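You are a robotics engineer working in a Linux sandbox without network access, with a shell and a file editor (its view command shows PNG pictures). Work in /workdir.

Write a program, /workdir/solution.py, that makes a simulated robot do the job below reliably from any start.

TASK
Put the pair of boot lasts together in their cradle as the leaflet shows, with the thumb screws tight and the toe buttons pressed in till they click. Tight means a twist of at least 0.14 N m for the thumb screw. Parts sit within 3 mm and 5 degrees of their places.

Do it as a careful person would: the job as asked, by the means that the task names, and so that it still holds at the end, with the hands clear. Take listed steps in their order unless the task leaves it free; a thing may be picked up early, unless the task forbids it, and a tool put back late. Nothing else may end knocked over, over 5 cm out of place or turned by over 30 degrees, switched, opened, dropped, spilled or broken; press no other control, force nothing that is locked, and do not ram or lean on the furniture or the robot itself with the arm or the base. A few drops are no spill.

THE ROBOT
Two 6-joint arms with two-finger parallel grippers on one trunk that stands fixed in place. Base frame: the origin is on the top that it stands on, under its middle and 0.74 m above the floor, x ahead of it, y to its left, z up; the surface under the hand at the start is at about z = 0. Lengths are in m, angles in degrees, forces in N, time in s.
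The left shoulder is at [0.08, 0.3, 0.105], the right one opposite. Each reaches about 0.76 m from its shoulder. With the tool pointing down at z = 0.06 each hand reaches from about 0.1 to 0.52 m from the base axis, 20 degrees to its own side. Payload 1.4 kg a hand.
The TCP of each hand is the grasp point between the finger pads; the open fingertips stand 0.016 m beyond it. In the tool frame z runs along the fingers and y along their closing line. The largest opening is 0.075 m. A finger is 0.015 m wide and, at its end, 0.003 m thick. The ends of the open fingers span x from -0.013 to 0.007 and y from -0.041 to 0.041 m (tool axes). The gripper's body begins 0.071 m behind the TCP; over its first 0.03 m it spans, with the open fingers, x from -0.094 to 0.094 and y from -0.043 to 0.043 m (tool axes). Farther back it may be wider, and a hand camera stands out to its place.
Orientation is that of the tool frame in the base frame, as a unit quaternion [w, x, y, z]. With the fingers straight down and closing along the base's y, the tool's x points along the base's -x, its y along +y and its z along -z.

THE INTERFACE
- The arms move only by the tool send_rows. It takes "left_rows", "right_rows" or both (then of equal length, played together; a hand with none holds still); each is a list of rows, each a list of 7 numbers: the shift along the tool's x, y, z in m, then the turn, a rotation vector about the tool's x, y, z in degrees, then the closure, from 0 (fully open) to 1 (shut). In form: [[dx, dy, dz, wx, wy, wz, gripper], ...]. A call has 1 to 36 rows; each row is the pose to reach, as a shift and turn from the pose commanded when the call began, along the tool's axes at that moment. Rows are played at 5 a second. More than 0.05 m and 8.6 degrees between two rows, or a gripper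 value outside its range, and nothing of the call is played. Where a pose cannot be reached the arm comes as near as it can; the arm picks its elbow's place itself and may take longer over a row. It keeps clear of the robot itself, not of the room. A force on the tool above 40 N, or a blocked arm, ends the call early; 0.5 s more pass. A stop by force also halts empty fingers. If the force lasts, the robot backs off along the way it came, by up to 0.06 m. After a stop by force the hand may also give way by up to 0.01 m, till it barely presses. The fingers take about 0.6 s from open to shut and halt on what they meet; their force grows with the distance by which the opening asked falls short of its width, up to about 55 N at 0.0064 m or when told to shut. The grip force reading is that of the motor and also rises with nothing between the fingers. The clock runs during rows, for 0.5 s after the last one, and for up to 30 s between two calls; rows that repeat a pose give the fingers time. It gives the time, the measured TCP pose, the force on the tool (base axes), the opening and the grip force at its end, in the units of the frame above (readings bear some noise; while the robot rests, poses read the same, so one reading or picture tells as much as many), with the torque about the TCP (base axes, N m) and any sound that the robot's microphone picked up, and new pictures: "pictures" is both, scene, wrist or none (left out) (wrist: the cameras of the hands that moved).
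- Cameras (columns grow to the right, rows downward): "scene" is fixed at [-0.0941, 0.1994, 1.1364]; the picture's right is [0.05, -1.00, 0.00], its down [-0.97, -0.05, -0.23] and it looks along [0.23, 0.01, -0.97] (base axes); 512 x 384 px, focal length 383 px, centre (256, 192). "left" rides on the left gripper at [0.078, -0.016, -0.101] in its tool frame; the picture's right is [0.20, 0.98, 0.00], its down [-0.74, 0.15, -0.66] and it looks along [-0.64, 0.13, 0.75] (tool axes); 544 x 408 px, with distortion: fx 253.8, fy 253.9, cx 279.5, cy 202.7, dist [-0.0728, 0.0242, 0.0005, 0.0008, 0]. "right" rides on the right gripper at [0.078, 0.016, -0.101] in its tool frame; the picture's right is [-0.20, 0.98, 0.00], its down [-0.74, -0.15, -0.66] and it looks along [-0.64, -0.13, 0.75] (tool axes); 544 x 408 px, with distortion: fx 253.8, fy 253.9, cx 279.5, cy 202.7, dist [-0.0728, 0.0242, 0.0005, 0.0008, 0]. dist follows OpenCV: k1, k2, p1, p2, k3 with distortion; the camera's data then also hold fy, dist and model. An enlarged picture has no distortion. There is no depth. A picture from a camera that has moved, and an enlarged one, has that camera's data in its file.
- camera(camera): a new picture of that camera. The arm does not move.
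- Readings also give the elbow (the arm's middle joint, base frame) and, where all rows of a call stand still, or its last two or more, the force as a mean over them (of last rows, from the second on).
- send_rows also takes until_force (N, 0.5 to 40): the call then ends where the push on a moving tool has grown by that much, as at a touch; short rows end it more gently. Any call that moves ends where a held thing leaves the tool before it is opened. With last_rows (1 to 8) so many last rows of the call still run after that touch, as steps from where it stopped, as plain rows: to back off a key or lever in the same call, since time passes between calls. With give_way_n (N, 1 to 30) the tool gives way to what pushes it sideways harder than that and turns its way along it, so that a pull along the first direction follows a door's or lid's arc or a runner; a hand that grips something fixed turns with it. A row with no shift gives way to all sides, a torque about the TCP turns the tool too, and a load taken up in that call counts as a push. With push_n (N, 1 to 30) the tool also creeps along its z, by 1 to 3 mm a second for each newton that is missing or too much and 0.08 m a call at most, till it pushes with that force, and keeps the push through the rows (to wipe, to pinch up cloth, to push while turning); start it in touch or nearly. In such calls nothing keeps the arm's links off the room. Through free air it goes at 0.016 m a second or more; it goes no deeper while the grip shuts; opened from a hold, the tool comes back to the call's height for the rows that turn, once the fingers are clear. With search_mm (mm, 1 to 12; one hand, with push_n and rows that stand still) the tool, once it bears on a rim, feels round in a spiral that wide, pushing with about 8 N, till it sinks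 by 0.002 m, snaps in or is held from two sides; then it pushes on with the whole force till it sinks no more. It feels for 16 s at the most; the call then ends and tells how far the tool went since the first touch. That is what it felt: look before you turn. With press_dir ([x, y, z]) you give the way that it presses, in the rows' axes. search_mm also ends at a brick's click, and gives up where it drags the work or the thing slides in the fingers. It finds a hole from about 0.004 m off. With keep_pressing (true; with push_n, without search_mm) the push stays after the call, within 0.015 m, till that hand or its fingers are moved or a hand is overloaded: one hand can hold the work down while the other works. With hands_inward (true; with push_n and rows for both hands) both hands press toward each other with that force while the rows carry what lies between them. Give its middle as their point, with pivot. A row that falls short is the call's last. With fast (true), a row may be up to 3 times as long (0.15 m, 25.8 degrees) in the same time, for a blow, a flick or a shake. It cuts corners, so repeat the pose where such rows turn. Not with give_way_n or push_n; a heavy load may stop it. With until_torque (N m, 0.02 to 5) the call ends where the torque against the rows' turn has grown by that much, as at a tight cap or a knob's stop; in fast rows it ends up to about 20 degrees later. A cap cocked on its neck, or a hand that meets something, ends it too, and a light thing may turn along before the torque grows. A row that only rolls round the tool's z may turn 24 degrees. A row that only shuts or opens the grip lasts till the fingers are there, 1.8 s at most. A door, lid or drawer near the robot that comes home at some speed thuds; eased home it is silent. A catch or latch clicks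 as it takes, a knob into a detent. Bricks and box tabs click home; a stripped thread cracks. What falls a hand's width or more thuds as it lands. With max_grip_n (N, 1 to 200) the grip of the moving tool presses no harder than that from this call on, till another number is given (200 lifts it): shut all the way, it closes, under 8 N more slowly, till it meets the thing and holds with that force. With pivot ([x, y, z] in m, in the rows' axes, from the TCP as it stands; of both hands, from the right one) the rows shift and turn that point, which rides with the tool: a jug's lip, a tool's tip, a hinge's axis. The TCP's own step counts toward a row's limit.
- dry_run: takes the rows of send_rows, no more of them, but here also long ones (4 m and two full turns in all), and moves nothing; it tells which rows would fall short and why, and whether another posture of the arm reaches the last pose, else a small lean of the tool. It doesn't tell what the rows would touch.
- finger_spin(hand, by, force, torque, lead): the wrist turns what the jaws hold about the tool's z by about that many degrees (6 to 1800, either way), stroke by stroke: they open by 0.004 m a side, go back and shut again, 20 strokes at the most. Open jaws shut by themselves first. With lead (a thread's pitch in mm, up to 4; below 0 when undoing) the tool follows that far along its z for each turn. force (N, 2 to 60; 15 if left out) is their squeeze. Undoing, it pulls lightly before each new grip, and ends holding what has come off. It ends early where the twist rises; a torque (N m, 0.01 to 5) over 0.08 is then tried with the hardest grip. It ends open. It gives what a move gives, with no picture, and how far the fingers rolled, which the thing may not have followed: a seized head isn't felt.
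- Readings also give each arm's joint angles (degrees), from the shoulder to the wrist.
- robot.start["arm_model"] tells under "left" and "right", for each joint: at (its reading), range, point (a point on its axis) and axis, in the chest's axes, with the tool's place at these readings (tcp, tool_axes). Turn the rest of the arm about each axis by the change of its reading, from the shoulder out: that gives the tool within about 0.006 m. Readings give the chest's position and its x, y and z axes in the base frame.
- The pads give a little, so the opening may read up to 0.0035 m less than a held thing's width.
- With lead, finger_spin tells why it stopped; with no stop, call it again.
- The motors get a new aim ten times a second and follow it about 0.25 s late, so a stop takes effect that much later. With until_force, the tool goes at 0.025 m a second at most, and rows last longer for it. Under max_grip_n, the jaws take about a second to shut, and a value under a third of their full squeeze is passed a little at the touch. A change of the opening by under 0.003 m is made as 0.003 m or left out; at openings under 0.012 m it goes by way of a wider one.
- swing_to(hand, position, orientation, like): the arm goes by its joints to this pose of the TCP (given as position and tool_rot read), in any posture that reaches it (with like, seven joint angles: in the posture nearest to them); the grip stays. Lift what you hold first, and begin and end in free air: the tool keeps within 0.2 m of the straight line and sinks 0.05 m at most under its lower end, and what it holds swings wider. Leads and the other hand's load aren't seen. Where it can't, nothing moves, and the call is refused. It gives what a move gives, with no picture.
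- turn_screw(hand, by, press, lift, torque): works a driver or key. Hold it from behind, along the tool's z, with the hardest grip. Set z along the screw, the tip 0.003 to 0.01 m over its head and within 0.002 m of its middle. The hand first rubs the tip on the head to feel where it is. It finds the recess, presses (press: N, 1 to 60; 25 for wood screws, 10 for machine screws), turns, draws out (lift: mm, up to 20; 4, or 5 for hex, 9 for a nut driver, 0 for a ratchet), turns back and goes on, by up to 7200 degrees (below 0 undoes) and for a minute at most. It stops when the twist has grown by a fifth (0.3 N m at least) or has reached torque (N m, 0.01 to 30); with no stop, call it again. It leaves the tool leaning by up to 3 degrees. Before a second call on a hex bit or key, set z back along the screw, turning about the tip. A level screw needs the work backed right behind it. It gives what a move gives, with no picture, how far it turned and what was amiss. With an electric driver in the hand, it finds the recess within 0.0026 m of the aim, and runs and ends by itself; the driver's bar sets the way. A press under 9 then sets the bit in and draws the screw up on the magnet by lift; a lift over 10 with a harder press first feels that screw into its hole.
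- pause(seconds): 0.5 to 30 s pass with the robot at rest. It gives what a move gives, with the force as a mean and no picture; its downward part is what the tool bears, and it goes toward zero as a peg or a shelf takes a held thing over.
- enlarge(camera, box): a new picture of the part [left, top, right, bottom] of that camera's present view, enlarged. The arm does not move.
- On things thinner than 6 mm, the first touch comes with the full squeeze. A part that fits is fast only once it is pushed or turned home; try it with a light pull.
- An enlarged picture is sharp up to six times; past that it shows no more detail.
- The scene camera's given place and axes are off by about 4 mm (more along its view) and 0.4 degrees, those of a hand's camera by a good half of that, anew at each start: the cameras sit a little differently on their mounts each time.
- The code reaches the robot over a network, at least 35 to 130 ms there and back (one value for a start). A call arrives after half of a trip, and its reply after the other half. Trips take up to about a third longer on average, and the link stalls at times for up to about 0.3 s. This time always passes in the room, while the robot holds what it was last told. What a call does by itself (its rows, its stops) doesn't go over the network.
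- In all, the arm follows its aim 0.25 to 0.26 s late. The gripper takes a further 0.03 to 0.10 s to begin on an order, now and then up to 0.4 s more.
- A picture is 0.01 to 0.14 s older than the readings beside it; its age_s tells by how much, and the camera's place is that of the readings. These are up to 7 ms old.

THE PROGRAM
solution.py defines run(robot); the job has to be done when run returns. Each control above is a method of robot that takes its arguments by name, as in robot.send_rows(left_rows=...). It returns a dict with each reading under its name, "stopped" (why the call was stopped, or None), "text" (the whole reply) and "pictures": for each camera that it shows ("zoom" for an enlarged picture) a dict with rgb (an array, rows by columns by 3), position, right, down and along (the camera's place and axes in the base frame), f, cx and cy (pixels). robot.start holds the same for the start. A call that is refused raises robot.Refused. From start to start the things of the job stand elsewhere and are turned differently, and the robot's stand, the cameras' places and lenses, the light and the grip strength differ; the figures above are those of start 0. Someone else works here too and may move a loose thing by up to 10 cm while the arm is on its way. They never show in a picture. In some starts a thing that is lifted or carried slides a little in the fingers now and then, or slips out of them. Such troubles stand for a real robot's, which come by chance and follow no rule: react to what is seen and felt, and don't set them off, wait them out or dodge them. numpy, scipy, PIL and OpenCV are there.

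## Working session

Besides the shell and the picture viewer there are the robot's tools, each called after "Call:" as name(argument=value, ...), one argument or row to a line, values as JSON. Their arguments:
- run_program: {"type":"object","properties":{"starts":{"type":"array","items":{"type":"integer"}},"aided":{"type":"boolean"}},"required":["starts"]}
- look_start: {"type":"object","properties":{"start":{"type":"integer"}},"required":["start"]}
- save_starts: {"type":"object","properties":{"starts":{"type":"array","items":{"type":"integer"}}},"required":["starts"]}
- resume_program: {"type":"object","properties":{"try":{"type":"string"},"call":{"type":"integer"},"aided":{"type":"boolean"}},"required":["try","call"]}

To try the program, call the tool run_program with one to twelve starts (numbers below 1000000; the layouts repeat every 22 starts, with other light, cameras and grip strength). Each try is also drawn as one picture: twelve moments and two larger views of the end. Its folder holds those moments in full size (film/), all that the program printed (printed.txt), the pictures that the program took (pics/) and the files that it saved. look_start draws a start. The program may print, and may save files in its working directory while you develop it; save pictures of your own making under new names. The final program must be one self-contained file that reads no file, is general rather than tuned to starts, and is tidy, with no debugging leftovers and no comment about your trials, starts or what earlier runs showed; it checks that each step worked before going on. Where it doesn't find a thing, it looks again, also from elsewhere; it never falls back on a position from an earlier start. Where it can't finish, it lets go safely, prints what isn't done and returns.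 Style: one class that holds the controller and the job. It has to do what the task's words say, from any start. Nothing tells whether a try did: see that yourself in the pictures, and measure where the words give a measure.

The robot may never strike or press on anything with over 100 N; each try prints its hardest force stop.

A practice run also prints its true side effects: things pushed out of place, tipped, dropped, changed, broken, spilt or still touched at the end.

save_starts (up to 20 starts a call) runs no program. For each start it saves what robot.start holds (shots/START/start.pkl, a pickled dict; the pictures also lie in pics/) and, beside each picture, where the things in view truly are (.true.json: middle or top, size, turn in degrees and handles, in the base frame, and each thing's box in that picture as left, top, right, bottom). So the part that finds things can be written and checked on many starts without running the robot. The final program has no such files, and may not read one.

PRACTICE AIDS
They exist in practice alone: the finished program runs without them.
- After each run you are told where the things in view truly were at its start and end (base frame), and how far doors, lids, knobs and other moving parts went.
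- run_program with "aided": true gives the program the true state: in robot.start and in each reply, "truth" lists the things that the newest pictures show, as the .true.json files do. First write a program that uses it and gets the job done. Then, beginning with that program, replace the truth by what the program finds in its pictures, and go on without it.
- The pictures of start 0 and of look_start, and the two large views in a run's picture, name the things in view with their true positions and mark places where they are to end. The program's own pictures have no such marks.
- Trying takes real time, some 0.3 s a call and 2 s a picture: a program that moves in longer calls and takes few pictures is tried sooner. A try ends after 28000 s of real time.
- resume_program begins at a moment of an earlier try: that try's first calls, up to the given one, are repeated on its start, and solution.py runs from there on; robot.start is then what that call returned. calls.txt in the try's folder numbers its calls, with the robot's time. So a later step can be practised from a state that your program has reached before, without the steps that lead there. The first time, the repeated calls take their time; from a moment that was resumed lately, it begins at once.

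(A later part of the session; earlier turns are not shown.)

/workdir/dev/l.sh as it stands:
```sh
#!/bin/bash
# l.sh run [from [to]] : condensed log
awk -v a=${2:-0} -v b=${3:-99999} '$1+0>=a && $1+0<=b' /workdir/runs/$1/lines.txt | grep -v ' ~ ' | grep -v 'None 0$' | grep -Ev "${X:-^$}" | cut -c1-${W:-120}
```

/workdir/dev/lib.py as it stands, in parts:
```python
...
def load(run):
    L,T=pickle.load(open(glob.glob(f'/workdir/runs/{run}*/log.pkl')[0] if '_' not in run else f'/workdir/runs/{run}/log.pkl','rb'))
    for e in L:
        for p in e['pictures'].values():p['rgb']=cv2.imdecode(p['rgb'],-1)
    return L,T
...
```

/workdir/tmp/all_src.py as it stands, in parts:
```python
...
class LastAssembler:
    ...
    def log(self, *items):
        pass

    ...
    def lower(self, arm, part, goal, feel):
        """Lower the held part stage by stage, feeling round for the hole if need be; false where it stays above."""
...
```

```bash
cd /workdir; cat src/f_search.py
```

```text
    # ------------------------------------------------------------------------------- looking

    def photograph(self, source):
        """A new picture; it also tells more of how the table's colour looks to this camera."""
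        view = self.view_of(source, self.robot.camera(camera=source.name)['pictures'][source.name])
        places = CELLS[8:68:2, 20:158:2].reshape(-1, 3)
        places = places[(seen_at(view, view.open, places) > 0) & (self.support(places) == 0)]
        if len(places) > 50 and len(source.samples) < 12:
            samples = sample(shades(view), project(view, apply(inverse(view.camera), places))[None])[0]
            source.samples.append(samples[(norm(samples[:, :2] - [0.06, -0.18]) < 0.16) & (samples[:, 2] > 4)])
            samples = np.concatenate(source.samples + [source.table[None]])
            source.table = np.median(samples, 0)
            for width in (0.06, 0.04, 0.03):
                source.table = np.exp(-(norm((samples - source.table)[:, :2]) / width) ** 2) @ np.c_[
                    samples, np.ones(len(samples))]
                source.table = source.table[:3] / source.table[3]
        return view

    def zoom(self, view, points):
        """An enlarged picture round these points of the room, or None if it would show no more than the view."""
        pixels = project(view, apply(inverse(view.camera), points))
        pixels = pixels[in_picture(view, pixels, 0)]
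        if len(pixels) == 0:
            return None
        low, high = pixels.min(0), pixels.max(0)
        half = view.size / 2 * max(1 / 5, np.max((high - low + 24) / view.size))
        if half[0] > 0.4 * view.size[0]:
            return None
        middle = np.clip((low + high) / 2, half, view.size - half)
        box = np.r_[np.ceil(middle - half), np.floor(middle + half)].astype(int).tolist()
        reply = self.robot.enlarge(camera=view.source.name, box=box)
        return self.view_of(view.source, reply['pictures']['zoom'])

    def showing(self, view, thing, place):
        """Shares of a thing's telling surface that show its own colour and the ground's; zeros if it is hidden."""
        points = thing.shape.points
        if thing.kind in ('screw', 'thimble'):
            points = points[points[:, 2] > (-5 if thing.kind == 'screw' else 3.5) * MM]
        points = apply(place, points[::1 + len(points) // 250])
        shown = in_picture(view, project(view, points)) & ~hidden(points, self.blockers(view, thing, place))
        if shown.mean() < (0.1 if thing.kind not in PROFILES else 0.3):
            return 0, 0
        points = apply(view.camera, points[shown])
        return seen_at(view, tint(view, thing.colour), points).mean(), seen_at(view, ground(view), points).mean()

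    def convincing(self, view, thing, fit):
        if fit is None or fit.share < 0.4 or fit.matched.sum() < 14:
            return False
        own, bare = self.showing(view, thing, fit.place)
        return bare < 0.5 if thing.kind == 'thimble' else own > 0.5 or thing.kind == 'cradle'

    def track(self, view, things):
        """Follow things in a view, the largest first, and give up those that have left their place."""
        seen = []
        for thing in sorted(things, key=lambda thing: -len(thing.shape.points)):
            fit = self.measure(view, thing)
            if self.convincing(view, thing, fit):
                self.absorb(view, thing, fit)
                seen.append(thing.name)
            elif fit and thing.kind != 'cradle' and thing.holder is None and self.aim_doubt(view) < 1:
                if self.showing(view, thing, self.expect(view, thing)[0])[1] > 0.7:
                    self.lose(thing)
        return seen

    def observe(self, source):
        """Take a picture, follow what is known in it and seek what is not."""
        view = self.photograph(source)
        view.seen = self.track(view, self.known())
        source.sightings += bool(view.seen)
        self.views = self.views[-20:] + [view]
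        self.unmapped.append(view)
        if self.cradle.pose is None:
            self.seek_cradle(view)
        elif source is not self.scene:
            self.seek_blocks()
            self.seek_small_parts(view)
            self.tick_off(view)
        self.map_room()
        return view

    # ------------------------------------------------------------------------------- the map of the table

    def support(self, places):
        """Height of the table or the cradle under these places."""
        if self.cradle.pose is None:
            return np.zeros(places.shape[:-1])
        return cradle_heights(apply(inverse(self.cradle.pose), places))

    def map_room(self):
        """Room is clear where a well-aimed picture shows the ground through it, and where known things lie."""
        aimed = [self.cradle.pose is not None and self.aim_doubt(view) < 0.9 for view in self.unmapped]
        for view in [view for view, good in zip(self.unmapped, aimed) if good]:
            fixed = view.source is self.scene
            plate = silhouette(view, apply(inverse(view.camera) @ self.cradle.pose, self.cradle.shape.triangles))
            bare = cv2.medianBlur(np.maximum(tint(view, 'table'), ground(view) & cv2.dilate(plate, np.ones((7, 7)))), 3)
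            bare = cv2.erode(bare & view.open, np.ones((7, 7) if fixed else (3, 3)))
            points = layers(ROOM_LEVELS)
            self.clear |= (seen_at(view, bare, points) > 0.5) & (fixed | (norm(points - view.camera[:3, 3]) < 0.65))
            slope = np.linspace(0.03, 0.09, 7)[:, None, None] * [1, 0, LEAFLET_SLOPE] + CELLS[0] * [0, 1, 0]
            self.no_leaflet |= seen_at(view, bare, slope + [self.far + 0.015, 0, 0]).mean(0) > 0.55
        self.unmapped = [view for view, good in zip(self.unmapped, aimed) if not good][-8:]
        for thing in self.known():
            if thing.holder is None:
                self.clear |= footprint(apply(thing.pose, thing.shape.points))
        rows = np.flatnonzero(self.clear[0].sum(0) >= 8)
        self.wall = max(self.wall, CELLS[0, rows.max(initial=0), 1] + CELL / 2)
        self.clutter = None

    def leaflet_columns(self):
        possible = ~self.no_leaflet & (CELLS[0, :, 1] < self.wall)
        return cv2.morphologyEx(np.uint8(possible), cv2.MORPH_OPEN, np.ones((19, 1)))[:, 0] > 0

    def clutter_points(self):
        """Points on what may stand about besides the parts: small things, the sloping leaflets, the back wall."""
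        if self.clutter is None:
            filled = np.logical_and.accumulate(~self.clear)
            inner = np.stack([cv2.erode(layer.astype(np.uint8), np.ones((3, 3))) > 0 for layer in filled])
            inner &= np.r_[filled[1:], filled[:1] & False]
            slopes = grid(np.arange(0, 0.2, 0.008), CELLS[0, self.leaflet_columns(), 1])
            self.clutter = np.r_[layers(ROOM_LEVELS + 4 * MM - self.daring)[filled & ~inner],
                                 np.c_[slopes + [self.far, 0], slopes[:, 0] * LEAFLET_SLOPE],
                                 grid([self.far + 0.28], CELLS[0, ::3, 1], np.arange(0, 0.5, 0.024))]
        return self.clutter

    # ------------------------------------------------------------------------------- finding things

    def seek_cradle(self, view):
        """The cradle is the large brown rectangle before the robot."""
        points = layers([PLATE_TOP * MM])
        evidence = seen_at(view, tint(view, 'brown') & view.open, points)
        evidence -= seen_at(view, tint(view, 'table') & view.open, points)
        evidence *= (points[..., 0] > -0.03) & (points[..., 0] < 0.6)
        places = grid(np.arange(-0.176, 0.18, CELL), np.arange(-0.144, 0.15, CELL), [0])
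        inside = np.all(np.abs(places[:, :2]) < PLATE * MM, 1)
        score, place = next(best_matches(np.float32(evidence), np.where(inside, 1, -0.4) / inside.sum(), places,
                                         range(-24, 25, 3)))[0]
        if score < 0.3:
            return
        doubt = self.aim_doubt(view)
        self.put(self.cradle, place, (10 + 5 * doubt, 10 + 5 * doubt, 0.3), (0.05, 0.05, 3 + doubt))
        if self.track(view, [self.cradle]) or view.source is self.scene:
            self.far = apply(self.cradle.pose, self.cradle.shape.sparse)[:, 0].max()
        else:
            self.cradle.pose = None

    def missing(self, kinds):
        return [part for part in self.parts if part.pose is None and part.kind in kinds]

    def seek_blocks(self):
        """Match the missing blocks to the room that looks green from every side, and check them by their edges."""
        views = [view for view in self.views if self.missing(BLOCKS) and view.source is not self.scene
                 and self.aim_doubt(view) < 1.5]
        if not views:
            return
        points = layers(BLOCK_LEVELS)
        green, other = np.zeros((2, *points.shape[:-1]), np.float32)
        for view in views:
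            covered = [apply(inverse(view.camera) @ self.world_pose(part), part.shape.triangles)
                       for part in self.known() if part.kind in BLOCKS]
            usable = view.open & ~silhouette(view, np.concatenate(covered + [np.zeros((0, 3, 3))]))
            weight = ramp(norm(points - view.camera[:3, 3]), 0.8, 0.3)
            green += weight * seen_at(view, tint(view, 'green') & usable, points)
            other += weight * seen_at(view, (ground(view) | tint(view, 'pale')) & usable, points)
        evidence = (green - 2 * other) / (green + 2 * other + 0.2)
        for part in self.known():
            if part.kind in BLOCKS and part.holder is None:
                evidence[:, footprint(apply(part.pose, part.shape.points))] = -0.5
        for kind, pair in ((kind, self.pair(kind)) for kind in BLOCKS if self.missing([kind])):
            for matches in best_matches(evidence, *block_template(self.missing([kind])[0].shape), range(0, 360, 10)):
                matches = [place for score, place in matches if score > max(0.4, 0.75 * matches[0][0])]
                if matches and self.check_block(pair, matches, views):
                    return self.seek_blocks()

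    def pair(self, kind):
        return [part for part in self.parts if part.kind == kind]

    def check_block(self, pair, matches, views):
        """Fit both mirror forms at the best matches, in the views that show most; keep the one that convinces."""
        tried, outcomes = [], []
        for place in matches:
            if len(tried) == 5 or any(norm(rotation_vector(inverse(place) @ old)) < 25 * DEGREE for old in tried):
                continue
            tried.append(place)
            points = apply(place, 0.85 * pair[0].shape.sparse)
            shown = np.array([seen_at(view, tint(view, 'green') & view.open, points).mean() for view in views])
            merit = ramp(shown, 0.45, 0.85) / [norm(view.camera[:3, 3] - place[:3, 3]) for view in views]
            best = [views[i] for i in np.argsort(-merit)[:2] if merit[i] > max(1, 0.6 * merit.max())]
            for part in pair if any(view is late for view in best for late in views[-2:]) else []:
                fits = [self.try_at(view, part, place, (5, 5, 0.3), (0.2, 0.2, 7)) for view in best]
                shares = [fit.share if self.convincing(view, part, fit) else 0 for view, fit in zip(best, fits)]
                if max(shares) > 0:
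                    chosen = int(np.argmax(shares))
                    outcomes.append((np.mean(shares), part, best[chosen], fits[chosen]))
        outcomes.sort(key=lambda outcome: -outcome[0])
        if not outcomes:
            return False
        self.log(pair[0].kind, [(o[1].name[0], round(float(o[0]), 2)) for o in outcomes])
        share, part, view, fit = outcomes[0]
        if share < 0.55 or part.holder or part.seated or any(
                rival is not part and other > share - 0.12 for other, rival, *_ in outcomes):
            return False
        if part.pose is not None:
            part.pose = None
            return False
        self.put(part, level(view.camera @ fit.place, 0), (10, 10, 0.2), (0.1, 0.1, 5))
        self.absorb(view, part, fit)
        return True

    def seek_small_parts(self, view):
        """Enlarge each patch that may be a missing small part, and try the part there in each way it can rest."""
        for colour in sorted({part.colour for part in self.missing(PROFILES) if self.aim_doubt(view) < 1.5}):
            wanted = [part for part in self.missing(PROFILES) if part.colour == colour]
            clue, size = CLUES[wanted[0].kind]
            _, _, stats, middles = cv2.connectedComponentsWithStats(np.uint8(tint(view, clue or colour) > 128))
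            for pixel, area in zip(middles[1:], stats[1:, 4]):
                spot = at_height(view, pixel, (RESTS[wanted[0].kind][0][1] + 3) * MM)
                distance = norm(spot - view.camera[:3, 3])
                if not (0.3 < area * (distance / MM / view.focal) ** 2 / size < 3.3 and distance < 0.55
                        and self.promising(view, wanted[0], spot)):
                    continue
                close = self.zoom(view, spot + grid(*[[-1, 1]] * 2, [0]) * 1.1 * norm(wanted[0].shape.points).max())
                if not self.check_small_part(close or view, wanted[0], spot):
                    self.dismissed.append((colour, spot, distance))
                elif wanted.pop(0) and not wanted:
                    break

    def promising(self, view, part, spot):
        """Whether a patch is worth a closer look: its surroundings fit, and it is neither known nor dismissed."""
        core, rim, around = (spot + circle(0, 0, 0, radius) * MM for radius in (2, 8, 16 + 5 * (part.kind == 'screw')))
        if seen_at(view, view.open, around).mean() < 0.85 or seen_at(view, ground(view), around).mean() < 0.25:
            return False
        if part.kind == 'thimble':
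            dark, bright = (seen_at(view, view.rgb[..., 1], ring) for ring in (core, rim))
            if np.percentile(dark, 85) > 0.6 * np.percentile(bright, 15) or seen_at(
                    view, tint(view, 'green'), rim).mean() > 0.4:
                return False
        distance = norm(spot - view.camera[:3, 3])
        return not any(other.colour == part.colour and norm(self.world_pose(other)[:2, 3] - spot[:2]) < 0.02
                       for other in self.known()) and sum(
            1 if distance < 0.75 * far else 1.5 for colour, old, far in self.dismissed
            if colour == part.colour and norm(old - spot) < 0.015) < 3

    def resting(self, part, view, pixel):
        """Poses in which a small part may rest with its telling patch on a pixel."""
        for tilt, height in RESTS[part.kind]:
            spot = at_height(view, pixel, height * MM)
            spot = at_height(view, pixel, height * MM + self.support(spot[None])[0])
            for yaw in range(0, 360, 24) if 0 < tilt < 180 else [0]:
                place = shift(*spot) @ turn(Z, yaw) @ turn(Y, tilt)
                if part.kind == 'screw' and 0 < tilt < 180:
                    head, tip = self.support(apply(place, np.array([[0, 0, 0], [0, 0, -0.055]])))
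                    place = place @ turn(Y, (tip - head) / 0.055 / DEGREE)
                yield place @ shift(0, 0, PATCH_SHIFTS[part.kind] * MM)

    def check_small_part(self, view, part, spot):
        pixel, fits = project(view, apply(inverse(view.camera), spot[None]))[0], []
        places = list(self.resting(part, view, pixel))
        tried = [self.try_at(view, part, place, (1, 1, 2.5), (2, 2, 9)) for place in places]
        for fit in tried:
            if self.convincing(view, part, fit):
                proof = fit.matched[fit.points[:, 2] > 3.5 * MM if part.kind == 'thimble' else fit.points[:, 2] < -7 * MM]
                if len(proof) == 0 or proof.mean() > (0.55 if part.kind == 'thimble' else 0.35):
                    fits.append(fit)
        fit = max(fits, key=lambda fit: (fit.matched - 0.3).sum(), default=None)
        self.log(part.name, spot, fit and round(fit.share, 2), len(fits))
        if fit is None or fit.share < 0.48:
            return False
        place = places[[other is fit for other in tried].index(True)]
        even = np.ptp(self.support(apply(place, part.shape.points))) == 0 and place[2, 3] < 0.055
        self.put(part, place, (15, 15, 0.5 if even else 3), (1, 1, 30) if even else (6, 6, 30))
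        self.absorb(view, part, fit)
        return True

    def log(self, *items):
        pass

    # ------------------------------------------------------------------------------- where to look from

    def lookouts(self, arm, room, around=None):
        """Random free postures of an arm with closed fingers; near a place in the room if one is given."""
        q = self.random.uniform([-150, -35, 25, 15, 40, -110], [150, 60, 150, 84, 140, 110], (20000, 6))
        q = q[self.within_limits(arm, q) > 3]
        tools = self.tool(arm, q)
        cameras = tools @ self.mount(arm)
        keep = (cameras[:, 2, 2] < -0.35) & (tools[:, 2, 3] > room.floor + 0.04) & (tools[:, 1, 3] < self.wall)
        if around is not None:
            seen = apply(inverse(cameras), around[None])[:, 0]
            keep &= (seen[:, 2] > 0.7 * norm(seen)) & (seen[:, 1] < 0)
            keep &= norm(seen) <= np.sort(norm(seen[keep]))[:900].max(initial=0)
        q = q[keep][:1500]
        return q[self.gaps(arm, q, room, self.carried(arm, 0.0)).min(1) > 0.025][:500]

    def sight(self, arm, postures, points):
        """Pixels to the millimetre at which each posture's camera would show each point; 0 where it would not."""
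        cameras = self.tool(arm, postures) @ self.mount(arm)
        seen = apply(inverse(cameras), points).astype(np.float32)
        depth = np.maximum(seen[..., 2], 0.02)
        across, down = seen[..., 0] / depth, seen[..., 1] / depth
        shown = (np.abs(across) < 0.9) & (down > -0.68) & (down < np.minimum(0.35, 1.2 * np.abs(across) - 0.3))
        spheres = [(0.06, 0.3 * side, z, 0.045) for side in (1, -1) for z in (0.03, 0.1)]
        spheres += [(-0.27 * z, 0, z, 0.045) for z in (0.03, 0.1, 0.17)]
        spheres += [(*centre, radius) for thing in self.known() if thing.kind in BLOCKS and thing.holder is None
                    for centre, radius in zip(apply(thing.pose, BULK[thing.kind][:, :3]), BULK[thing.kind][:, 3])]
        spheres = np.array(spheres)
        spheres = spheres[np.max(norm(spheres[:, None, :3] - points), 1) > 1.3 * spheres[:, 3]]
        own, radii = self.arm_spheres(arm, postures, np.zeros((0, 4)))
        centres = apply(inverse(cameras), np.concatenate([np.tile(spheres[:, :3], (len(own), 1, 1)), own[:, :3]], 1))
        distance, rays = norm(seen), unit(seen)
        for centre, radius in zip(np.moveaxis(centres.astype(np.float32), 1, 0), np.r_[spheres[:, 3], radii]):
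            along = (rays @ centre[..., None])[..., 0]
            shown &= (along < 0) | (along > distance) | (np.sum(centre ** 2, -1)[:, None] - along ** 2 > radius ** 2)
        steepness = np.clip((cameras[:, None, 2, 3] - points[:, 2]) / distance, 0, 1)
        return shown * 0.254 / distance * np.sqrt(steepness)

    def tick_off(self, view):
        """Places need less searching once a picture has shown them, above all if it showed them bare."""
        shown = ramp(self.sight(view.source, self.true_posture(view.source)[None], PLACES)[0], 0.25, 0.7)
        bare = seen_at(view, cv2.erode(ground(view) & view.open, np.ones((9, 9))), PLACES)
        self.unsearched *= 1 - shown * (0.4 + 0.55 * bare) * (self.aim_doubt(view) < 1.5)

    def scan(self, arm, places, needs, count, enough=lambda: False, around=None):
        """Look at places from up to so many sides, each time from where most of the present needs are met."""
        used = []
        while len(used) < count and not enough():
            self.set_opening(arm, 0.0)
            room = self.room(arm, floor=SAFE_HEIGHT if self.missing(BLOCKS) else 0.05)
            postures, weights = self.lookouts(arm, room, around), needs()
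            wanted = np.flatnonzero(weights > 0.3 * np.quantile(weights, 0.97) * self.random.random(len(weights)))
            if len(wanted) == 0 or len(postures) == 0:
                return
            wanted = self.random.permutation(wanted)[:500]
            gains = ramp(self.sight(arm, postures, places[wanted]), 0.25, 0.75) @ weights[wanted]
            cameras = self.tool(arm, postures) @ self.mount(arm)
            for camera in used:
                gains *= ramp(norm(cameras[:, :3, 3] - camera[:3, 3]) + 0.2 * norm(cameras[:, :3, 2] - camera[:3, 2]),
                              0.04, 0.2)
            order = np.argsort(-gains / (1.5 + np.abs(postures - arm.q) @ JOINT_LEVERS))[:4]
            if gains[order[0]] < 0.03 * weights[wanted].sum() or not any(
                    self.travel(arm, postures[i], room) for i in order):
                return
            used.append(self.observe(arm).camera)

    def employ(self, arm):
        """Get an arm ready to work: the other one is parked, and this one has seen enough to know how it stands."""
        self.park(self.other(arm))
        self.busy = arm
        marks = np.concatenate([apply(thing.pose, thing.shape.sparse[::4]) for thing in self.known()
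                                if thing.holder is None])
        self.scan(arm, marks, lambda: np.ones(len(marks)), 5, lambda: arm.sightings >= 2)

    def find_cradle(self):
        self.observe(self.scene)
        ahead = (np.abs(PLACES[:, :2] - [0.3, 0]) < [0.15, 0.5]).all(1)
        for arm in self.arms:
            self.scan(arm, PLACES, lambda: 1.0 * ahead, 8, lambda: self.cradle.pose is not None)
            self.park(arm)
        return self.cradle.pose is not None

    def search(self, likely, enough, rounds=3):
        """Search the table with either arm till enough is found; likely weighs the places."""
        def needs():
            taken = footprint(np.concatenate([apply(thing.pose, thing.shape.points) for thing in self.known()
                                              if thing.kind in BLOCKS] + [CELLS[0, :1]]))
            taken[CELLS[:, 0, 0] > self.far + 0.02] |= self.leaflet_columns() & self.no_leaflet.any()
            return self.unsearched * likely * ~taken[cells_under(PLACES)] * (PLACES[:, 1] < self.wall + 0.06)

        for _ in range(rounds):
            for arm in sorted(self.arms, key=lambda arm: -arm.side * (likely @ PLACES[:, 1])):
                if enough():
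                    return
                self.employ(arm)
                self.scan(arm, PLACES, needs, 12, enough)
            if not enough():
                self.unsearched, likely = np.sqrt(self.unsearched) + 0.1, likely + 0.05
```

```bash
cd /workdir/dev; export OMP_NUM_THREADS=1 OPENBLAS_NUM_THREADS=1; cat > e.py <<'E'
import pickle,collections
for run in ['025_start0','025_start2','025_start6','025_start5']:
    L,T=pickle.load(open(f'/workdir/runs/{run}/log.pkl','rb'))
    print(run,collections.Counter(e['call'] for e in L))
    keys=collections.Counter(k for e in L for k in e if not k.startswith(('left_','right_')))
    print(keys)
    for i,e in enumerate(L):
        t=e.get('text','')
        if any(w in t.lower() for w in('click','sound','thud','heard','micro','crack')):print(i,e['call'],{k:v for k,v in e['kw'].items() if 'rows' not in k},[l for l in t.split('\n') if any(w in l.lower() for w in('click','sound','thud','heard','micro','crack'))])
L,T=pickle.load(open(f'/workdir/runs/025_start0/log.pkl','rb'))
for i in (919,923):print(L[i]['text'])
E
python3 e.py; ls -la --time-style=full-iso ../runs/025_start*/lines.txt; grep -n "" ../runs/025_start0/calls.txt | sed -n '1,5p;900,930p'
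```

```text
025_start0 Counter({'send_rows': 921, 'camera': 440, 'enlarge': 306, 'dry_run': 232, 'swing_to': 104, 'finger_spin': 13, 'start': 1})
Counter({'text': 2017, 'pictures': 2017, 'call': 2017, 'kw': 2017, 'stopped': 1785, 'truth': 1785, 'tag': 1785, 'time': 1039, 'chest position': 1039, 'chest axes': 1039, "left joints allow a turn about the tool's z of": 863, 'fits': 599, 'taken': 440, '4.95 times; it has an f, cx and cy of its own': 62, "right joints allow a turn about the tool's z of": 58, '4.96 times; it has an f, cx and cy of its own': 32, '4.97 times; it has an f, cx and cy of its own': 30, '5.00 times; it has an f, cx and cy of its own': 20, '4.94 times; it has an f, cx and cy of its own': 20, '4.99 times; it has an f, cx and cy of its own': 18, 'fingers rolled': 13, 'strokes': 13, '5.01 times; it has an f, cx and cy of its own': 6, '4.92 times; it has an f, cx and cy of its own': 6, '5.03 times; it has an f, cx and cy of its own': 5, '3.73 times; it has an f, cx and cy of its own': 4, '3.33 times; it has an f, cx and cy of its own': 4, '3.56 times; it has an f, cx and cy of its own': 4, '4.98 times; it has an f, cx and cy of its own': 3, '3.61 times; it has an f, cx and cy of its own': 3, '4.93 times; it has an f, cx and cy of its own': 3, '4.85 times; it has an f, cx and cy of its own': 2, '4.65 times; it has an f, cx and cy of its own': 2, '4.91 times; it has an f, cx and cy of its own': 2, '3.27 times; it has an f, cx and cy of its own': 2, '4.26 times; it has an f, cx and cy of its own': 2, '4.32 times; it has an f, cx and cy of its own': 2, '4.90 times; it has an f, cx and cy of its own': 2, '3.44 times; it has an f, cx and cy of its own': 2, '3.99 times; it has an f, cx and cy of its own': 2, '4.06 times; it has an f, cx and cy of its own': 2, '3.37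 times; it has an f, cx and cy of its own': 2, '3.48 times; it has an f, cx and cy of its own': 2, '3.58 times; it has an f, cx and cy of its own': 2, '3.90 times; it has an f, cx and cy of its own': 2, '3.93 times; it has an f, cx and cy of its own': 2, '5.04 times; it has an f, cx and cy of its own': 2, '5.05 times; it has an f, cx and cy of its own': 2, 'heard': 2, '1.94 times; it has an f, cx and cy of its own': 2, '2.67 times; it has an f, cx and cy of its own': 1, '2.84 times; it has an f, cx and cy of its own': 1, '2.57 times; it has an f, cx and cy of its own': 1, '2.78 times; it has an f, cx and cy of its own': 1, '4.38 times; it has an f, cx and cy of its own': 1, '4.56 times; it has an f, cx and cy of its own': 1, '3.09 times; it has an f, cx and cy of its own': 1, '2.96 times; it has an f, cx and cy of its own': 1, '2.97 times; it has an f, cx and cy of its own': 1, '3.28 times; it has an f, cx and cy of its own': 1, '4.66 times; it has an f, cx and cy of its own': 1, '4.02 times; it has an f, cx and cy of its own': 1, '4.29 times; it has an f, cx and cy of its own': 1, '4.89 times; it has an f, cx and cy of its own': 1, 'stopped in row 7 (left hand)': 1, '3.52 times; it has an f, cx and cy of its own': 1, '3.42 times; it has an f, cx and cy of its own': 1, '4.43 times; it has an f, cx and cy of its own': 1, '4.64 times; it has an f, cx and cy of its own': 1, '4.75 times; it has an f, cx and cy of its own': 1, '4.39 times; it has an f, cx and cy of its own': 1, '2.76 times; it has an f, cx and cy of its own': 1, '3.43 times; it has an f, cx and cy of its own': 1, '3.54 times; it has an f, cx and cy of its own': 1, '3.49 times; it has an f, cx and cy of its own': 1, '4.80 times; it has an f, cx and cy of its own': 1, '4.42 times; it has an f, cx and cy of its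 own': 1, '4.12 times; it has an f, cx and cy of its own': 1, '2.73 times; it has an f, cx and cy of its own': 1, '3.63 times; it has an f, cx and cy of its own': 1, '3.53 times; it has an f, cx and cy of its own': 1, '3.07 times; it has an f, cx and cy of its own': 1, '2.90 times; it has an f, cx and cy of its own': 1, '4.84 times; it has an f, cx and cy of its own': 1, '2.99 times; it has an f, cx and cy of its own': 1, '3.96 times; it has an f, cx and cy of its own': 1, '4.15 times; it has an f, cx and cy of its own': 1, '3.87 times; it has an f, cx and cy of its own': 1, '3.78 times; it has an f, cx and cy of its own': 1, '3.82 times; it has an f, cx and cy of its own': 1, '4.83 times; it has an f, cx and cy of its own': 1, '3.03 times; it has an f, cx and cy of its own': 1, '4.24 times; it has an f, cx and cy of its own': 1, '3.34 times; it has an f, cx and cy of its own': 1, '2.47 times; it has an f, cx and cy of its own': 1, '3.50 times; it has an f, cx and cy of its own': 1, '3.40 times; it has an f, cx and cy of its own': 1, '1.92 times; it has an f, cx and cy of its own': 1, '2.94 times; it has an f, cx and cy of its own': 1, '2.38 times; it has an f, cx and cy of its own': 1, '2.62 times; it has an f, cx and cy of its own': 1})
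919 send_rows {'pictures': 'none', 'push_n': 14, 'press_dir': [-0.05669258690516677, -0.013271311251933433, 0.9983034723407779]} ['heard: snap']
1284 send_rows {'pictures': 'none', 'push_n': 14, 'press_dir': [-0.054080210575899824, 0.00886556582370703, 0.9984972371352322]} ['heard: snap']
025_start2 Counter({'send_rows': 710, 'camera': 367, 'dry_run': 312, 'enlarge': 162, 'swing_to': 80, 'start': 1})
Counter({'text': 1632, 'pictures': 1632, 'call': 1632, 'kw': 1632, 'stopped': 1320, 'truth': 1320, 'tag': 1320, 'time': 791, 'chest position': 791, 'chest axes': 791, 'fits': 436, 'stops so far': 397, "right joints allow a turn about the tool's z of": 373, 'taken': 367, "left joints allow a turn about the tool's z of": 337, '4.96 times; it has an f, cx and cy of its own': 35, '4.97 times; it has an f, cx and cy of its own': 23, 'right hand out of reach, approached as far as the arm can': 22, '4.95 times; it has an f, cx and cy of its own': 20, 'left hand out of reach, approached as far as the arm can': 17, '4.99 times; it has an f, cx and cy of its own': 17, '4.98 times; it has an f, cx and cy of its own': 10, '5.00 times; it has an f, cx and cy of its own': 8, '5.01 times; it has an f, cx and cy of its own': 4, '4.92 times; it has an f, cx and cy of its own': 3, '5.02 times; it has an f, cx and cy of its own': 3, 'heard': 3, '4.36 times; it has an f, cx and cy of its own': 2, '4.81 times; it has an f, cx and cy of its own': 2, '4.09 times; it has an f, cx and cy of its own': 2, '5.03 times; it has an f, cx and cy of its own': 2, '4.88 times; it has an f, cx and cy of its own': 2, '3.44 times; it has an f, cx and cy of its own': 2, '4.89 times; it has an f, cx and cy of its own': 2, '4.91 times; it has an f, cx and cy of its own': 2, '4.94 times; it has an f, cx and cy of its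 own': 2, '2.99 times; it has an f, cx and cy of its own': 1, '4.77 times; it has an f, cx and cy of its own': 1, '3.61 times; it has an f, cx and cy of its own': 1, '4.82 times; it has an f, cx and cy of its own': 1, '1.91 times; it has an f, cx and cy of its own': 1, '2.70 times; it has an f, cx and cy of its own': 1, '2.50 times; it has an f, cx and cy of its own': 1, '2.15 times; it has an f, cx and cy of its own': 1, '4.31 times; it has an f, cx and cy of its own': 1, '2.98 times; it has an f, cx and cy of its own': 1, '2.80 times; it has an f, cx and cy of its own': 1, '3.04 times; it has an f, cx and cy of its own': 1, '2.81 times; it has an f, cx and cy of its own': 1, '3.00 times; it has an f, cx and cy of its own': 1, '2.84 times; it has an f, cx and cy of its own': 1, '4.55 times; it has an f, cx and cy of its own': 1, '4.00 times; it has an f, cx and cy of its own': 1, '2.91 times; it has an f, cx and cy of its own': 1, '3.62 times; it has an f, cx and cy of its own': 1, 'stopped in row 13 (right hand)': 1, '4.93 times; it has an f, cx and cy of its own': 1, '4.86 times; it has an f, cx and cy of its own': 1})
797 send_rows {'pictures': 'none', 'push_n': 14, 'press_dir': [-0.0026283235515006617, -0.07328125396298978, 0.9973078510334311]} ['heard: snap']
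801 send_rows {'pictures': 'none', 'push_n': 30, 'press_dir': [-0.06253416441380245, -0.16012148985018027, 0.9851145043949084]} ['heard: pop']
818 send_rows {'pictures': 'none', 'push_n': 14, 'press_dir': [0.014349138403311625, -0.05999332675512359, 0.9980956381890139]} ['heard: snap']
025_start6 Counter({'send_rows': 274, 'camera': 160, 'dry_run': 145, 'enlarge': 48, 'swing_to': 6, 'finger_spin': 4, 'start': 1})
Counter({'text': 638, 'pictures': 638, 'call': 638, 'kw': 638, 'stopped': 493, 'truth': 493, 'tag': 493, 'time': 285, 'chest position': 285, 'chest axes': 285, 'head pan, tilt': 285, "left joints allow a turn about the tool's z of": 222, 'fits': 171, 'taken': 160, "right joints allow a turn about the tool's z of": 52, 'fingers rolled': 4, 'strokes': 4, '4.98 times; it has an f, cx and cy of its own': 3, '4.99 times; it has an f, cx and cy of its own': 3, '4.58 times; it has an f, cx and cy of its own': 2, '4.97 times; it has an f, cx and cy of its own': 2, '4.95 times; it has an f, cx and cy of its own': 2, '5.01 times; it has an f, cx and cy of its own': 2, '4.47 times; it has an f, cx and cy of its own': 2, '4.54 times; it has an f, cx and cy of its own': 1, '4.75 times; it has an f, cx and cy of its own': 1, '2.38 times; it has an f, cx and cy of its own': 1, '2.96 times; it has an f, cx and cy of its own': 1, '4.84 times; it has an f, cx and cy of its own': 1, '2.03 times; it has an f, cx and cy of its own': 1, '2.98 times; it has an f, cx and cy of its own': 1, '2.59 times; it has an f, cx and cy of its own': 1, '2.74 times; it has an f, cx and cy of its own': 1, '3.12 times; it has an f, cx and cy of its own': 1, '5.00 times; it has an f, cx and cy of its own': 1, '2.53 times; it has an f, cx and cy of its own': 1, '5.02 times; it has an f, cx and cy of its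 own': 1, '2.56 times; it has an f, cx and cy of its own': 1, '1.85 times; it has an f, cx and cy of its own': 1, 'stopped in row 12 (left hand)': 1, '4.30 times; it has an f, cx and cy of its own': 1, '4.49 times; it has an f, cx and cy of its own': 1, '4.48 times; it has an f, cx and cy of its own': 1, 'stopped in row 5 (left hand)': 1, '2.83 times; it has an f, cx and cy of its own': 1, '4.36 times; it has an f, cx and cy of its own': 1, '4.64 times; it has an f, cx and cy of its own': 1, '4.77 times; it has an f, cx and cy of its own': 1, '4.19 times; it has an f, cx and cy of its own': 1, '4.90 times; it has an f, cx and cy of its own': 1, '4.82 times; it has an f, cx and cy of its own': 1, '4.81 times; it has an f, cx and cy of its own': 1, '4.42 times; it has an f, cx and cy of its own': 1, '4.06 times; it has an f, cx and cy of its own': 1, '2.80 times; it has an f, cx and cy of its own': 1, '3.53 times; it has an f, cx and cy of its own': 1, '3.56 times; it has an f, cx and cy of its own': 1, '4.94 times; it has an f, cx and cy of its own': 1, 'stopped in row 24 (left hand)': 1})
025_start5 Counter({'send_rows': 244, 'camera': 103, 'dry_run': 70, 'enlarge': 63, 'swing_to': 23, 'finger_spin': 5, 'start': 1})
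Counter({'text': 509, 'pictures': 509, 'call': 509, 'kw': 509, 'stopped': 439, 'truth': 439, 'tag': 439, 'time': 273, 'chest position': 273, 'chest axes': 273, "left joints allow a turn about the tool's z of": 243, 'fits': 161, 'taken': 103, 'left hand out of reach, approached as far as the arm can': 35, '4.99 times; it has an f, cx and cy of its own': 15, 'fingers rolled': 5, 'strokes': 5, '5.01 times; it has an f, cx and cy of its own': 4, '4.59 times; it has an f, cx and cy of its own': 3, '4.94 times; it has an f, cx and cy of its own': 3, '4.95 times; it has an f, cx and cy of its own': 3, '3.31 times; it has an f, cx and cy of its own': 2, '4.96 times; it has an f, cx and cy of its own': 2, '4.90 times; it has an f, cx and cy of its own': 2, '4.92 times; it has an f, cx and cy of its own': 2, '5.04 times; it has an f, cx and cy of its own': 2, "right joints allow a turn about the tool's z of": 1, '4.65 times; it has an f, cx and cy of its own': 1, '2.45 times; it has an f, cx and cy of its own': 1, '2.41 times; it has an f, cx and cy of its own': 1, '3.73 times; it has an f, cx and cy of its own': 1, '3.71 times; it has an f, cx and cy of its own': 1, '2.66 times; it has an f, cx and cy of its own': 1, '1.99 times; it has an f, cx and cy of its own': 1, '3.29 times; it has an f, cx and cy of its own': 1, '3.14 times; it has an f, cx and cy of its own': 1, '3.03 times; it has an f, cx and cy of its own': 1, '3.07 times; it has an f, cx and cy of its own': 1, '3.23 times; it has an f, cx and cy of its own': 1, '4.97 times; it has an f, cx and cy of its own': 1, '4.98 times; it has an f, cx and cy of its own': 1, '5.00 times; it has an f, cx and cy of its own': 1, '3.93 times; it has an f, cx and cy of its own': 1, '4.27 times; it has an f, cx and cy of its own': 1, '4.32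 times; it has an f, cx and cy of its own': 1, '4.73 times; it has an f, cx and cy of its own': 1, '4.88 times; it has an f, cx and cy of its own': 1, '4.79 times; it has an f, cx and cy of its own': 1, '3.11 times; it has an f, cx and cy of its own': 1, '3.75 times; it has an f, cx and cy of its own': 1, '3.83 times; it has an f, cx and cy of its own': 1, '5.03 times; it has an f, cx and cy of its own': 1})
time: 2055.8
left_position: [0.2531, 0.224, 0.0661]
left_tool_rot: [-0.026, -0.015, 1.0, 0.006]
left_wrist_force: [3.0, 0.6, 14.1]
left_mean force: [1.7, -0.06, 12.62]
left_wrist_torque: [0.04, -0.01, -0.01]
left_opening: 0.0
left_grip_force: 42.5
left_joint angles: [17.3, -0.6, 0.0, 119.3, 64.3, 89.8, 19.1]
left_elbow: [0.0761, 0.2951, 0.3687]
right_position: [0.3469, -0.1928, 0.4152]
right_tool_rot: [0.499, -0.161, 0.848, 0.082]
right_wrist_force: [-1.1, -0.7, 0.1]
right_mean force: [0.2, -0.09, -0.07]
right_wrist_torque: [-0.02, -0.02, -0.03]
right_opening: 0.034
right_grip_force: 0.2
right_joint angles: [21.1, -10.2, 0.0, 59.1, 70.4, 90.8, -1.0]
right_elbow: [0.0352, -0.3099, 0.3651]
left joints allow a turn about the tool's z of: [150.0, -100.0]
chest position: [-0.0, -0.0001, 0.1049]
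chest axes: [[1.0, 0.0, 0.0001], [0.0, 1.0, 0.0001], [-0.0001, -0.0001, 1.0]]
heard: snap
time: 2064.5
left_position: [0.2503, 0.2243, 0.0623]
left_tool_rot: [-0.017, -0.013, 1.0, -0.002]
left_wrist_force: [1.4, 2.3, 31.0]
left_mean force: [0.61, 1.17, 23.65]
left_wrist_torque: [0.02, 0.0, 0.01]
left_opening: 0.0
left_grip_force: 42.3
left_joint angles: [17.2, -2.1, 0.0, 121.4, 62.4, 89.2, 18.6]
left_elbow: [0.07, 0.2969, 0.3691]
right_position: [0.3469, -0.1928, 0.4152]
right_tool_rot: [0.499, -0.161, 0.848, 0.082]
right_wrist_force: [0.4, 0.0, 0.3]
right_mean force: [-0.07, 0.02, -0.06]
right_wrist_torque: [0.01, 0.0, 0.01]
right_opening: 0.034
right_grip_force: 0.1
right_joint angles: [21.1, -10.2, 0.0, 59.1, 70.4, 90.8, -1.0]
right_elbow: [0.0352, -0.3099, 0.3651]
left joints allow a turn about the tool's z of: [150.0, -100.0]
chest position: [-0.0, -0.0001, 0.1049]
chest axes: [[1.0, 0.0, 0.0003], [0.0, 1.0, 0.0002], [-0.0003, -0.0002, 1.0]]
-rw-r--r-- 1 agent agent 183949 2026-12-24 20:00:29.339838692 +0000 ../runs/025_start0/lines.txt
-rw-r--r-- 1 agent agent 126895 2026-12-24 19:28:18.195962972 +0000 ../runs/025_start2/lines.txt
-rw-r--r-- 1 agent agent  34937 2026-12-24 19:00:02.610017915 +0000 ../runs/025_start5/lines.txt
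-rw-r--r-- 1 agent agent  30209 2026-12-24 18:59:46.732257578 +0000 ../runs/025_start6/lines.txt
1:1 2.5 s swing_to
2:2 5.3 s send_rows
3:3 6.0 s swing_to
4:4 8.8 s send_rows
5:5 8.8 s camera
900:900 2034.6 s camera
901:901 2034.8 s enlarge
902:902 2036.7 s send_rows
903:903 2037.7 s send_rows
904:904 2039.0 s send_rows
905:905 2040.8 s send_rows
906:906 2040.8 s camera
907:907 2040.9 s enlarge
908:908 2041.2 s camera
909:909 2041.5 s enlarge
910:910 2043.1 s send_rows
911:911 2043.2 s dry_run
912:912 2048.5 s send_rows
913:913 2048.6 s camera
914:914 2048.8 s enlarge
915:915 2050.4 s send_rows
916:916 2050.4 s camera
917:917 2050.7 s enlarge
918:918 2052.3 s send_rows
919:919 2055.8 s send_rows
920:920 2056.6 s swing_to
921:921 2060.2 s send_rows
922:922 2061.0 s swing_to
923:923 2064.5 s send_rows
924:924 2065.3 s swing_to
925:925 2067.1 s send_rows
926:926 2067.2 s camera
927:927 2067.2 s enlarge
928:928 2067.5 s camera
929:929 2067.8 s enlarge
930:930 2068.0 s dry_run
```

```bash
cd /workdir/dev; X='aim|stage|closed|in hand|pushed|lean|over .* button' W=170 ./l.sh 025_start0 1130 | head -90; echo; X='xxx' W=150 ./l.sh 025_start0 550 815 | head -70
```

```text
1136 move right button (left 5.8 True 24 0)
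1150 barred left [-20.9 12.3 110.4 51.1 113.5 -63.4] 5 row 32: joint 6 at its end (1 is at the shoulder); short by 0.001 m an
1161 move right button (left 5.4 True 24 0)
1162 barred left [-40.9 15.7 105.4 56.3 52.9 -85.0] 1 row 36: joint 6 at its end (1 is at the shoulder); short by 0.004 m an
1162 move right button (left 7.9 False 24 0)
1163 barred left [-22.2 20.4 93.8 63.3 83.2 -67.1] 1 row 36: joint 6 at its end (1 is at the shoulder); short by 0.005 m an
1163 move right button (left 8.6 False 24 0)
1186 move right button (left 4.2 True 24 0)
1187 barred left [-48.5 3.7 123.0 51.5 135.4 86.8] 1 row 36: joint 6 at its end (1 is at the shoulder); short by 0.005 m an
1187 move right button (left 4.2 True 24 0)
1188 barred left [-48.5 3.7 123.0 51.5 135.4 86.8] 1 row 36: joint 6 at its end (1 is at the shoulder); short by 0.005 m an
1188 move right button (left 8.2 False 24 0)
1189 barred left [-70.7 5.5 111.8 56.6 104.2 64.8] 1 row 36: joint 6 at its end (1 is at the shoulder); short by 0.004 m an
1189 move right button (left 8.2 False 24 0)
1202 barred left [-78.7 -11.1 132.1 57.4 82.1 55.2] 8 row 29: joint 6 at its end (1 is at the shoulder); short by 0.002 m an
1203 barred left [-79.2 -24.4 136.4 47.8 78.2 54.7] 8 row 29: joint 6 at its end (1 is at the shoulder); short by 0.001 m an
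1214 move right button (left 6.4 True 24 0)
1215 barred left [-43.9 0.4 123.2 69.2 126.2 110.6] 1 row 36: joint 6 at its end (1 is at the shoulder); short by 0.004 m an
1215 move right button (left 8 False 24 0)
1238 move right button (left 4.4 True 24 0)
1274 seated? right button [-0.34 -0.06 0.11 0.02 -0.22 -0.02]
1294 seated? right button [0.64 -0.08 -0.32 0.18 0.32 -0.02]
1315 seated? right button [0.59 -0.04 -0.30 0.04 0.37 -0.02]
1334 seated? right button [0.41 0.08 -0.24 0.06 0.07 -0.02]
1353 seated? right button [0.60 -0.01 -0.30 0.17 0.19 -0.01]
1372 seated? right button [0.47 -0.02 -0.25 0.23 0.03 -0.01]
1391 seated? right button [0.45 0.09 -0.24 0.09 0.01 -0.01]
1391 snap right button t 2583
1391 FAILED right button
1446 barred right [-40.3 -14.8 127.2 68.7 108.6 -34.8] 11 row 26: the arm would meet the robot's body; short by 0.002 m and 142.
1474 left screw [0.47 -0.69 0.01] 0.4 1
1481 barred right [0.0 -9.5 68.3 71.3 87.7 6.6] 1 row 32: joint 4 at its end (1 is at the shoulder); short by 0.017 m an
1482 barred right [-14.1 -10.3 65.6 72.3 85.4 -0.1] 1 row 21: joint 4 at its end (1 is at the shoulder); short by 0.013 m an
1483 barred right [8.0 -10.3 60.7 71.1 90.2 15.9] 1 row 18: joint 4 at its end (1 is at the shoulder); short by 0.034 m an
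1484 barred right [0.8 -9.2 63.0 73.8 80.2 12.2] 1 row 27: joint 4, 6 at its end (1 is at the shoulder); short by 0.006 m
1485 barred right [-0.6 -9.4 60.0 71.2 88.9 8.2] 1 row 28: joint 4 at its end (1 is at the shoulder); short by 0.01 m and
1487 barred right [8.9 -15.3 61.4 74.0 87.6 0.5] 1 row 18: joint 4 at its end (1 is at the shoulder); short by 0.031 m an
1488 barred right [13.3 -11.9 66.8 73.7 86.2 9.8] 1 row 31: joint 6 at its end (1 is at the shoulder); short by 0.01 m and
1489 barred right [11.9 -11.6 65.4 71.1 71.3 11.7] 1 row 17: joint 6 at its end (1 is at the shoulder); short by 0.035 m an
1491 barred right [16.4 -10.6 60.6 70.2 88.2 0.7] 1 row 33: joint 4 at its end (1 is at the shoulder); short by 0.004 m an
1521 barred left [-32.7 15.3 85.8 74.9 116.7 -82.1] 2 row 35: joint 4 at its end (1 is at the shoulder); short by 0.005 m an
1620 left screw [0.49 -0.69 0.01] 0.41 1
1648 barred right [43.6 -15.9 117.0 80.0 75.3 63.7] 1 row 26: joint 6 at its end (1 is at the shoulder); short by 0.017 m an
1649 barred right [53.4 -25.9 106.3 80.9 84.7 66.0] 1 row 21: joint 6 at its end (1 is at the shoulder); short by 0.019 m an
1650 barred right [49.4 -12.7 110.3 80.1 70.2 66.0] 1 row 25: joint 6 at its end (1 is at the shoulder); short by 0.018 m an
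1651 barred right [52.3 -22.8 118.5 81.7 81.2 67.5] 1 row 22: joint 6 at its end (1 is at the shoulder); short by 0.029 m an
1652 barred right [48.3 -22.7 113.0 81.5 74.3 65.7] 1 row 21: joint 6 at its end (1 is at the shoulder); short by 0.046 m an
1655 snap left screw t 2907
1655 FAILED left screw
1677 seated? left button [0.33 -0.41 -0.27 -0.12 -0.15 -0.00]
1696 seated? left button [0.10 -0.33 -0.17 -0.06 -0.14 -0.00]
1715 seated? left button [0.10 -0.50 -0.23 0.28 -0.18 -0.00]
1734 seated? left button [0.02 -0.16 -0.08 -0.40 -0.21 0.00]
1754 seated? left button [0.32 -0.53 -0.33 0.19 -0.10 -0.00]
1773 seated? left button [-0.00 -0.58 -0.24 0.19 -0.33 0.00]
1792 seated? left button [0.06 -0.22 -0.11 -0.41 -0.25 0.00]
1813 seated? left button [0.09 -0.25 -0.13 -0.19 -0.11 0.00]
1832 seated? left button [0.10 -0.58 -0.27 0.20 -0.17 0.00]
1832 snap left button t 3104
1832 FAILED left button
1853 seated? right button [0.44 0.12 -0.26 0.06 0.08 -0.01]
1872 seated? right button [0.60 0.11 -0.33 -0.05 0.40 -0.01]
1891 seated? right button [0.47 0.16 -0.26 0.07 0.05 -0.01]
1910 seated? right button [0.47 0.14 -0.27 -0.07 0.30 -0.01]
1929 seated? right button [0.49 0.12 -0.28 0.09 0.04 -0.00]
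1948 seated? right button [0.41 0.14 -0.24 0.10 0.08 -0.00]
1968 seated? right button [0.48 0.13 -0.27 0.09 0.09 -0.00]
1987 seated? right button [0.60 0.08 -0.31 0.05 0.24 -0.00]
2008 seated? right button [0.49 0.12 -0.27 0.04 0.12 -0.00]
2008 snap right button t 3300
2008 FAILED right button

550 proud right screw [0.46 0.16 0.96]
550 snap right screw t 1712
550 DONE right screw
550 move left thimble (left 0.4 True 33 0)
560 closed left thimble 0.0196 [-0.0003 0.0004 -0.0009 -0.0007 -0.0004 -0.0002]
563 in hand [-0.13 0.19 -0.32 -0.69 0.82 -0.02]
567 aim left thimble True 13.3
572 aim left thimble True 1.9
577 aim left thimble True 1.9
581 stage (0 0 28) [-0.1 -0.0 39.2 -2.2 1.1 -150.0]
584 aim left thimble True 2.4
589 aim left thimble True 2.4
593 stage (0 0 28) [-0.7 -0.1 39.6 -2.0 0.9 -150.0]
596 aim left thimble True 2.4
601 aim left thimble True 2.6
605 stage (0 0 28) [-1.1 -1.0 27.9 0.0 -0.2 -150.1]
606 stage (0 0 19) [-1.5 -1.0 19.5 -0.2 -0.2 -150.2]
607 stage (0 0 10) [-1.5 -0.7 13.7 -0.9 0.2 -150.2]
610 aim left thimble True 2.8
615 aim left thimble True 1.3
618 stage (0 0 28) [-0.6 -1.4 29.5 -0.4 -0.1 -150.1]
619 stage (0 0 19) [-0.3 -1.0 19.8 -0.4 0.2 -150.0]
620 stage (0 0 10) [-0.5 -1.5 12.9 -0.8 0.2 -150.0]
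623 aim left thimble True 2.4
628 aim left thimble True 0.5
632 stage (0 0 28) [-0.2 0.2 31.7 -0.8 0.2 -150.0]
635 aim left thimble True 2.1
640 aim left thimble True 1.2
644 stage (0 0 28) [-0.5 0.4 28.0 0.2 -0.2 -150.2]
645 stage (0 0 19) [-0.3 0.4 21.1 0.0 -0.1 -149.7]
646 stage (0 0 10) [-0.5 0.4 16.5 -0.6 0.2 -150.1]
659 move left thimble (left 0.5 True 33 0)
670 closed left thimble 0.0187 [-0.0003 -0.0004 -0.0008 -0.0005 0.0023 -0.0042]
673 in hand [0.41 -0.02 0.28 -0.64 1.46 -0.24]
677 aim left thimble True 13.9
682 aim left thimble True 1
687 aim left thimble True 0.9
689 stage (0 0 28) [-2.8 0.9 34.3 1.5 0.5 119.9]
692 aim left thimble True 0.8
695 aim left thimble True 0.5
696 stage (0 0 28) [-1.7 0.3 34.0 1.3 0.5 120.0]
699 aim left thimble True 0.9
702 aim left thimble True 2
704 stage (0 0 28) [-3.4 -0.1 34.0 1.1 0.6 119.9]
707 aim left thimble True 1.5
710 aim left thimble True 0.8
712 stage (0 0 28) [-0.2 -0.4 34.2 0.6 0.1 119.7]
715 aim left thimble True 0.6
720 aim left thimble True 0.9
724 stage (0 0 28) [1.9 0.2 26.8 -0.3 -0.0 120.2]
725 stage (0 0 19) [2.0 0.4 18.0 -0.3 0.0 120.0]
726 stage (0 0 10) [2.4 0.5 8.3 -0.3 -0.1 120.0]
731 seated? left thimble [-0.02 0.02 -0.18 0.79 1.32 -0.00]
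731 snap left thimble t 1875
731 DONE left thimble
731 move right thimble (left 0.4 True 33 0)
743 closed right thimble 0.0196 [0.0004 -0.0006 -0.0007 0.0019 -0.0007 -0.0001]
746 in hand [0.24 -0.71 -0.25 0.48 -0.38 -0.01]
750 aim right thimble True 13.9
755 aim right thimble True 1.5
760 aim right thimble True 2.3
764 stage (0 0 28) [-0.9 0.3 33.9 -0.8 0.8 -90.2]
767 aim right thimble True 0.9
770 aim right thimble True 0.8
772 stage (0 0 28) [-1.7 -0.0 34.4 -1.1 0.9 -89.8]
775 aim right thimble True 1
780 aim right thimble True 3
784 stage (0 0 28) [-1.3 0.1 33.7 -0.2 0.5 -90.1]
787 aim right thimble True 0.4
792 aim right thimble True 1.8
```

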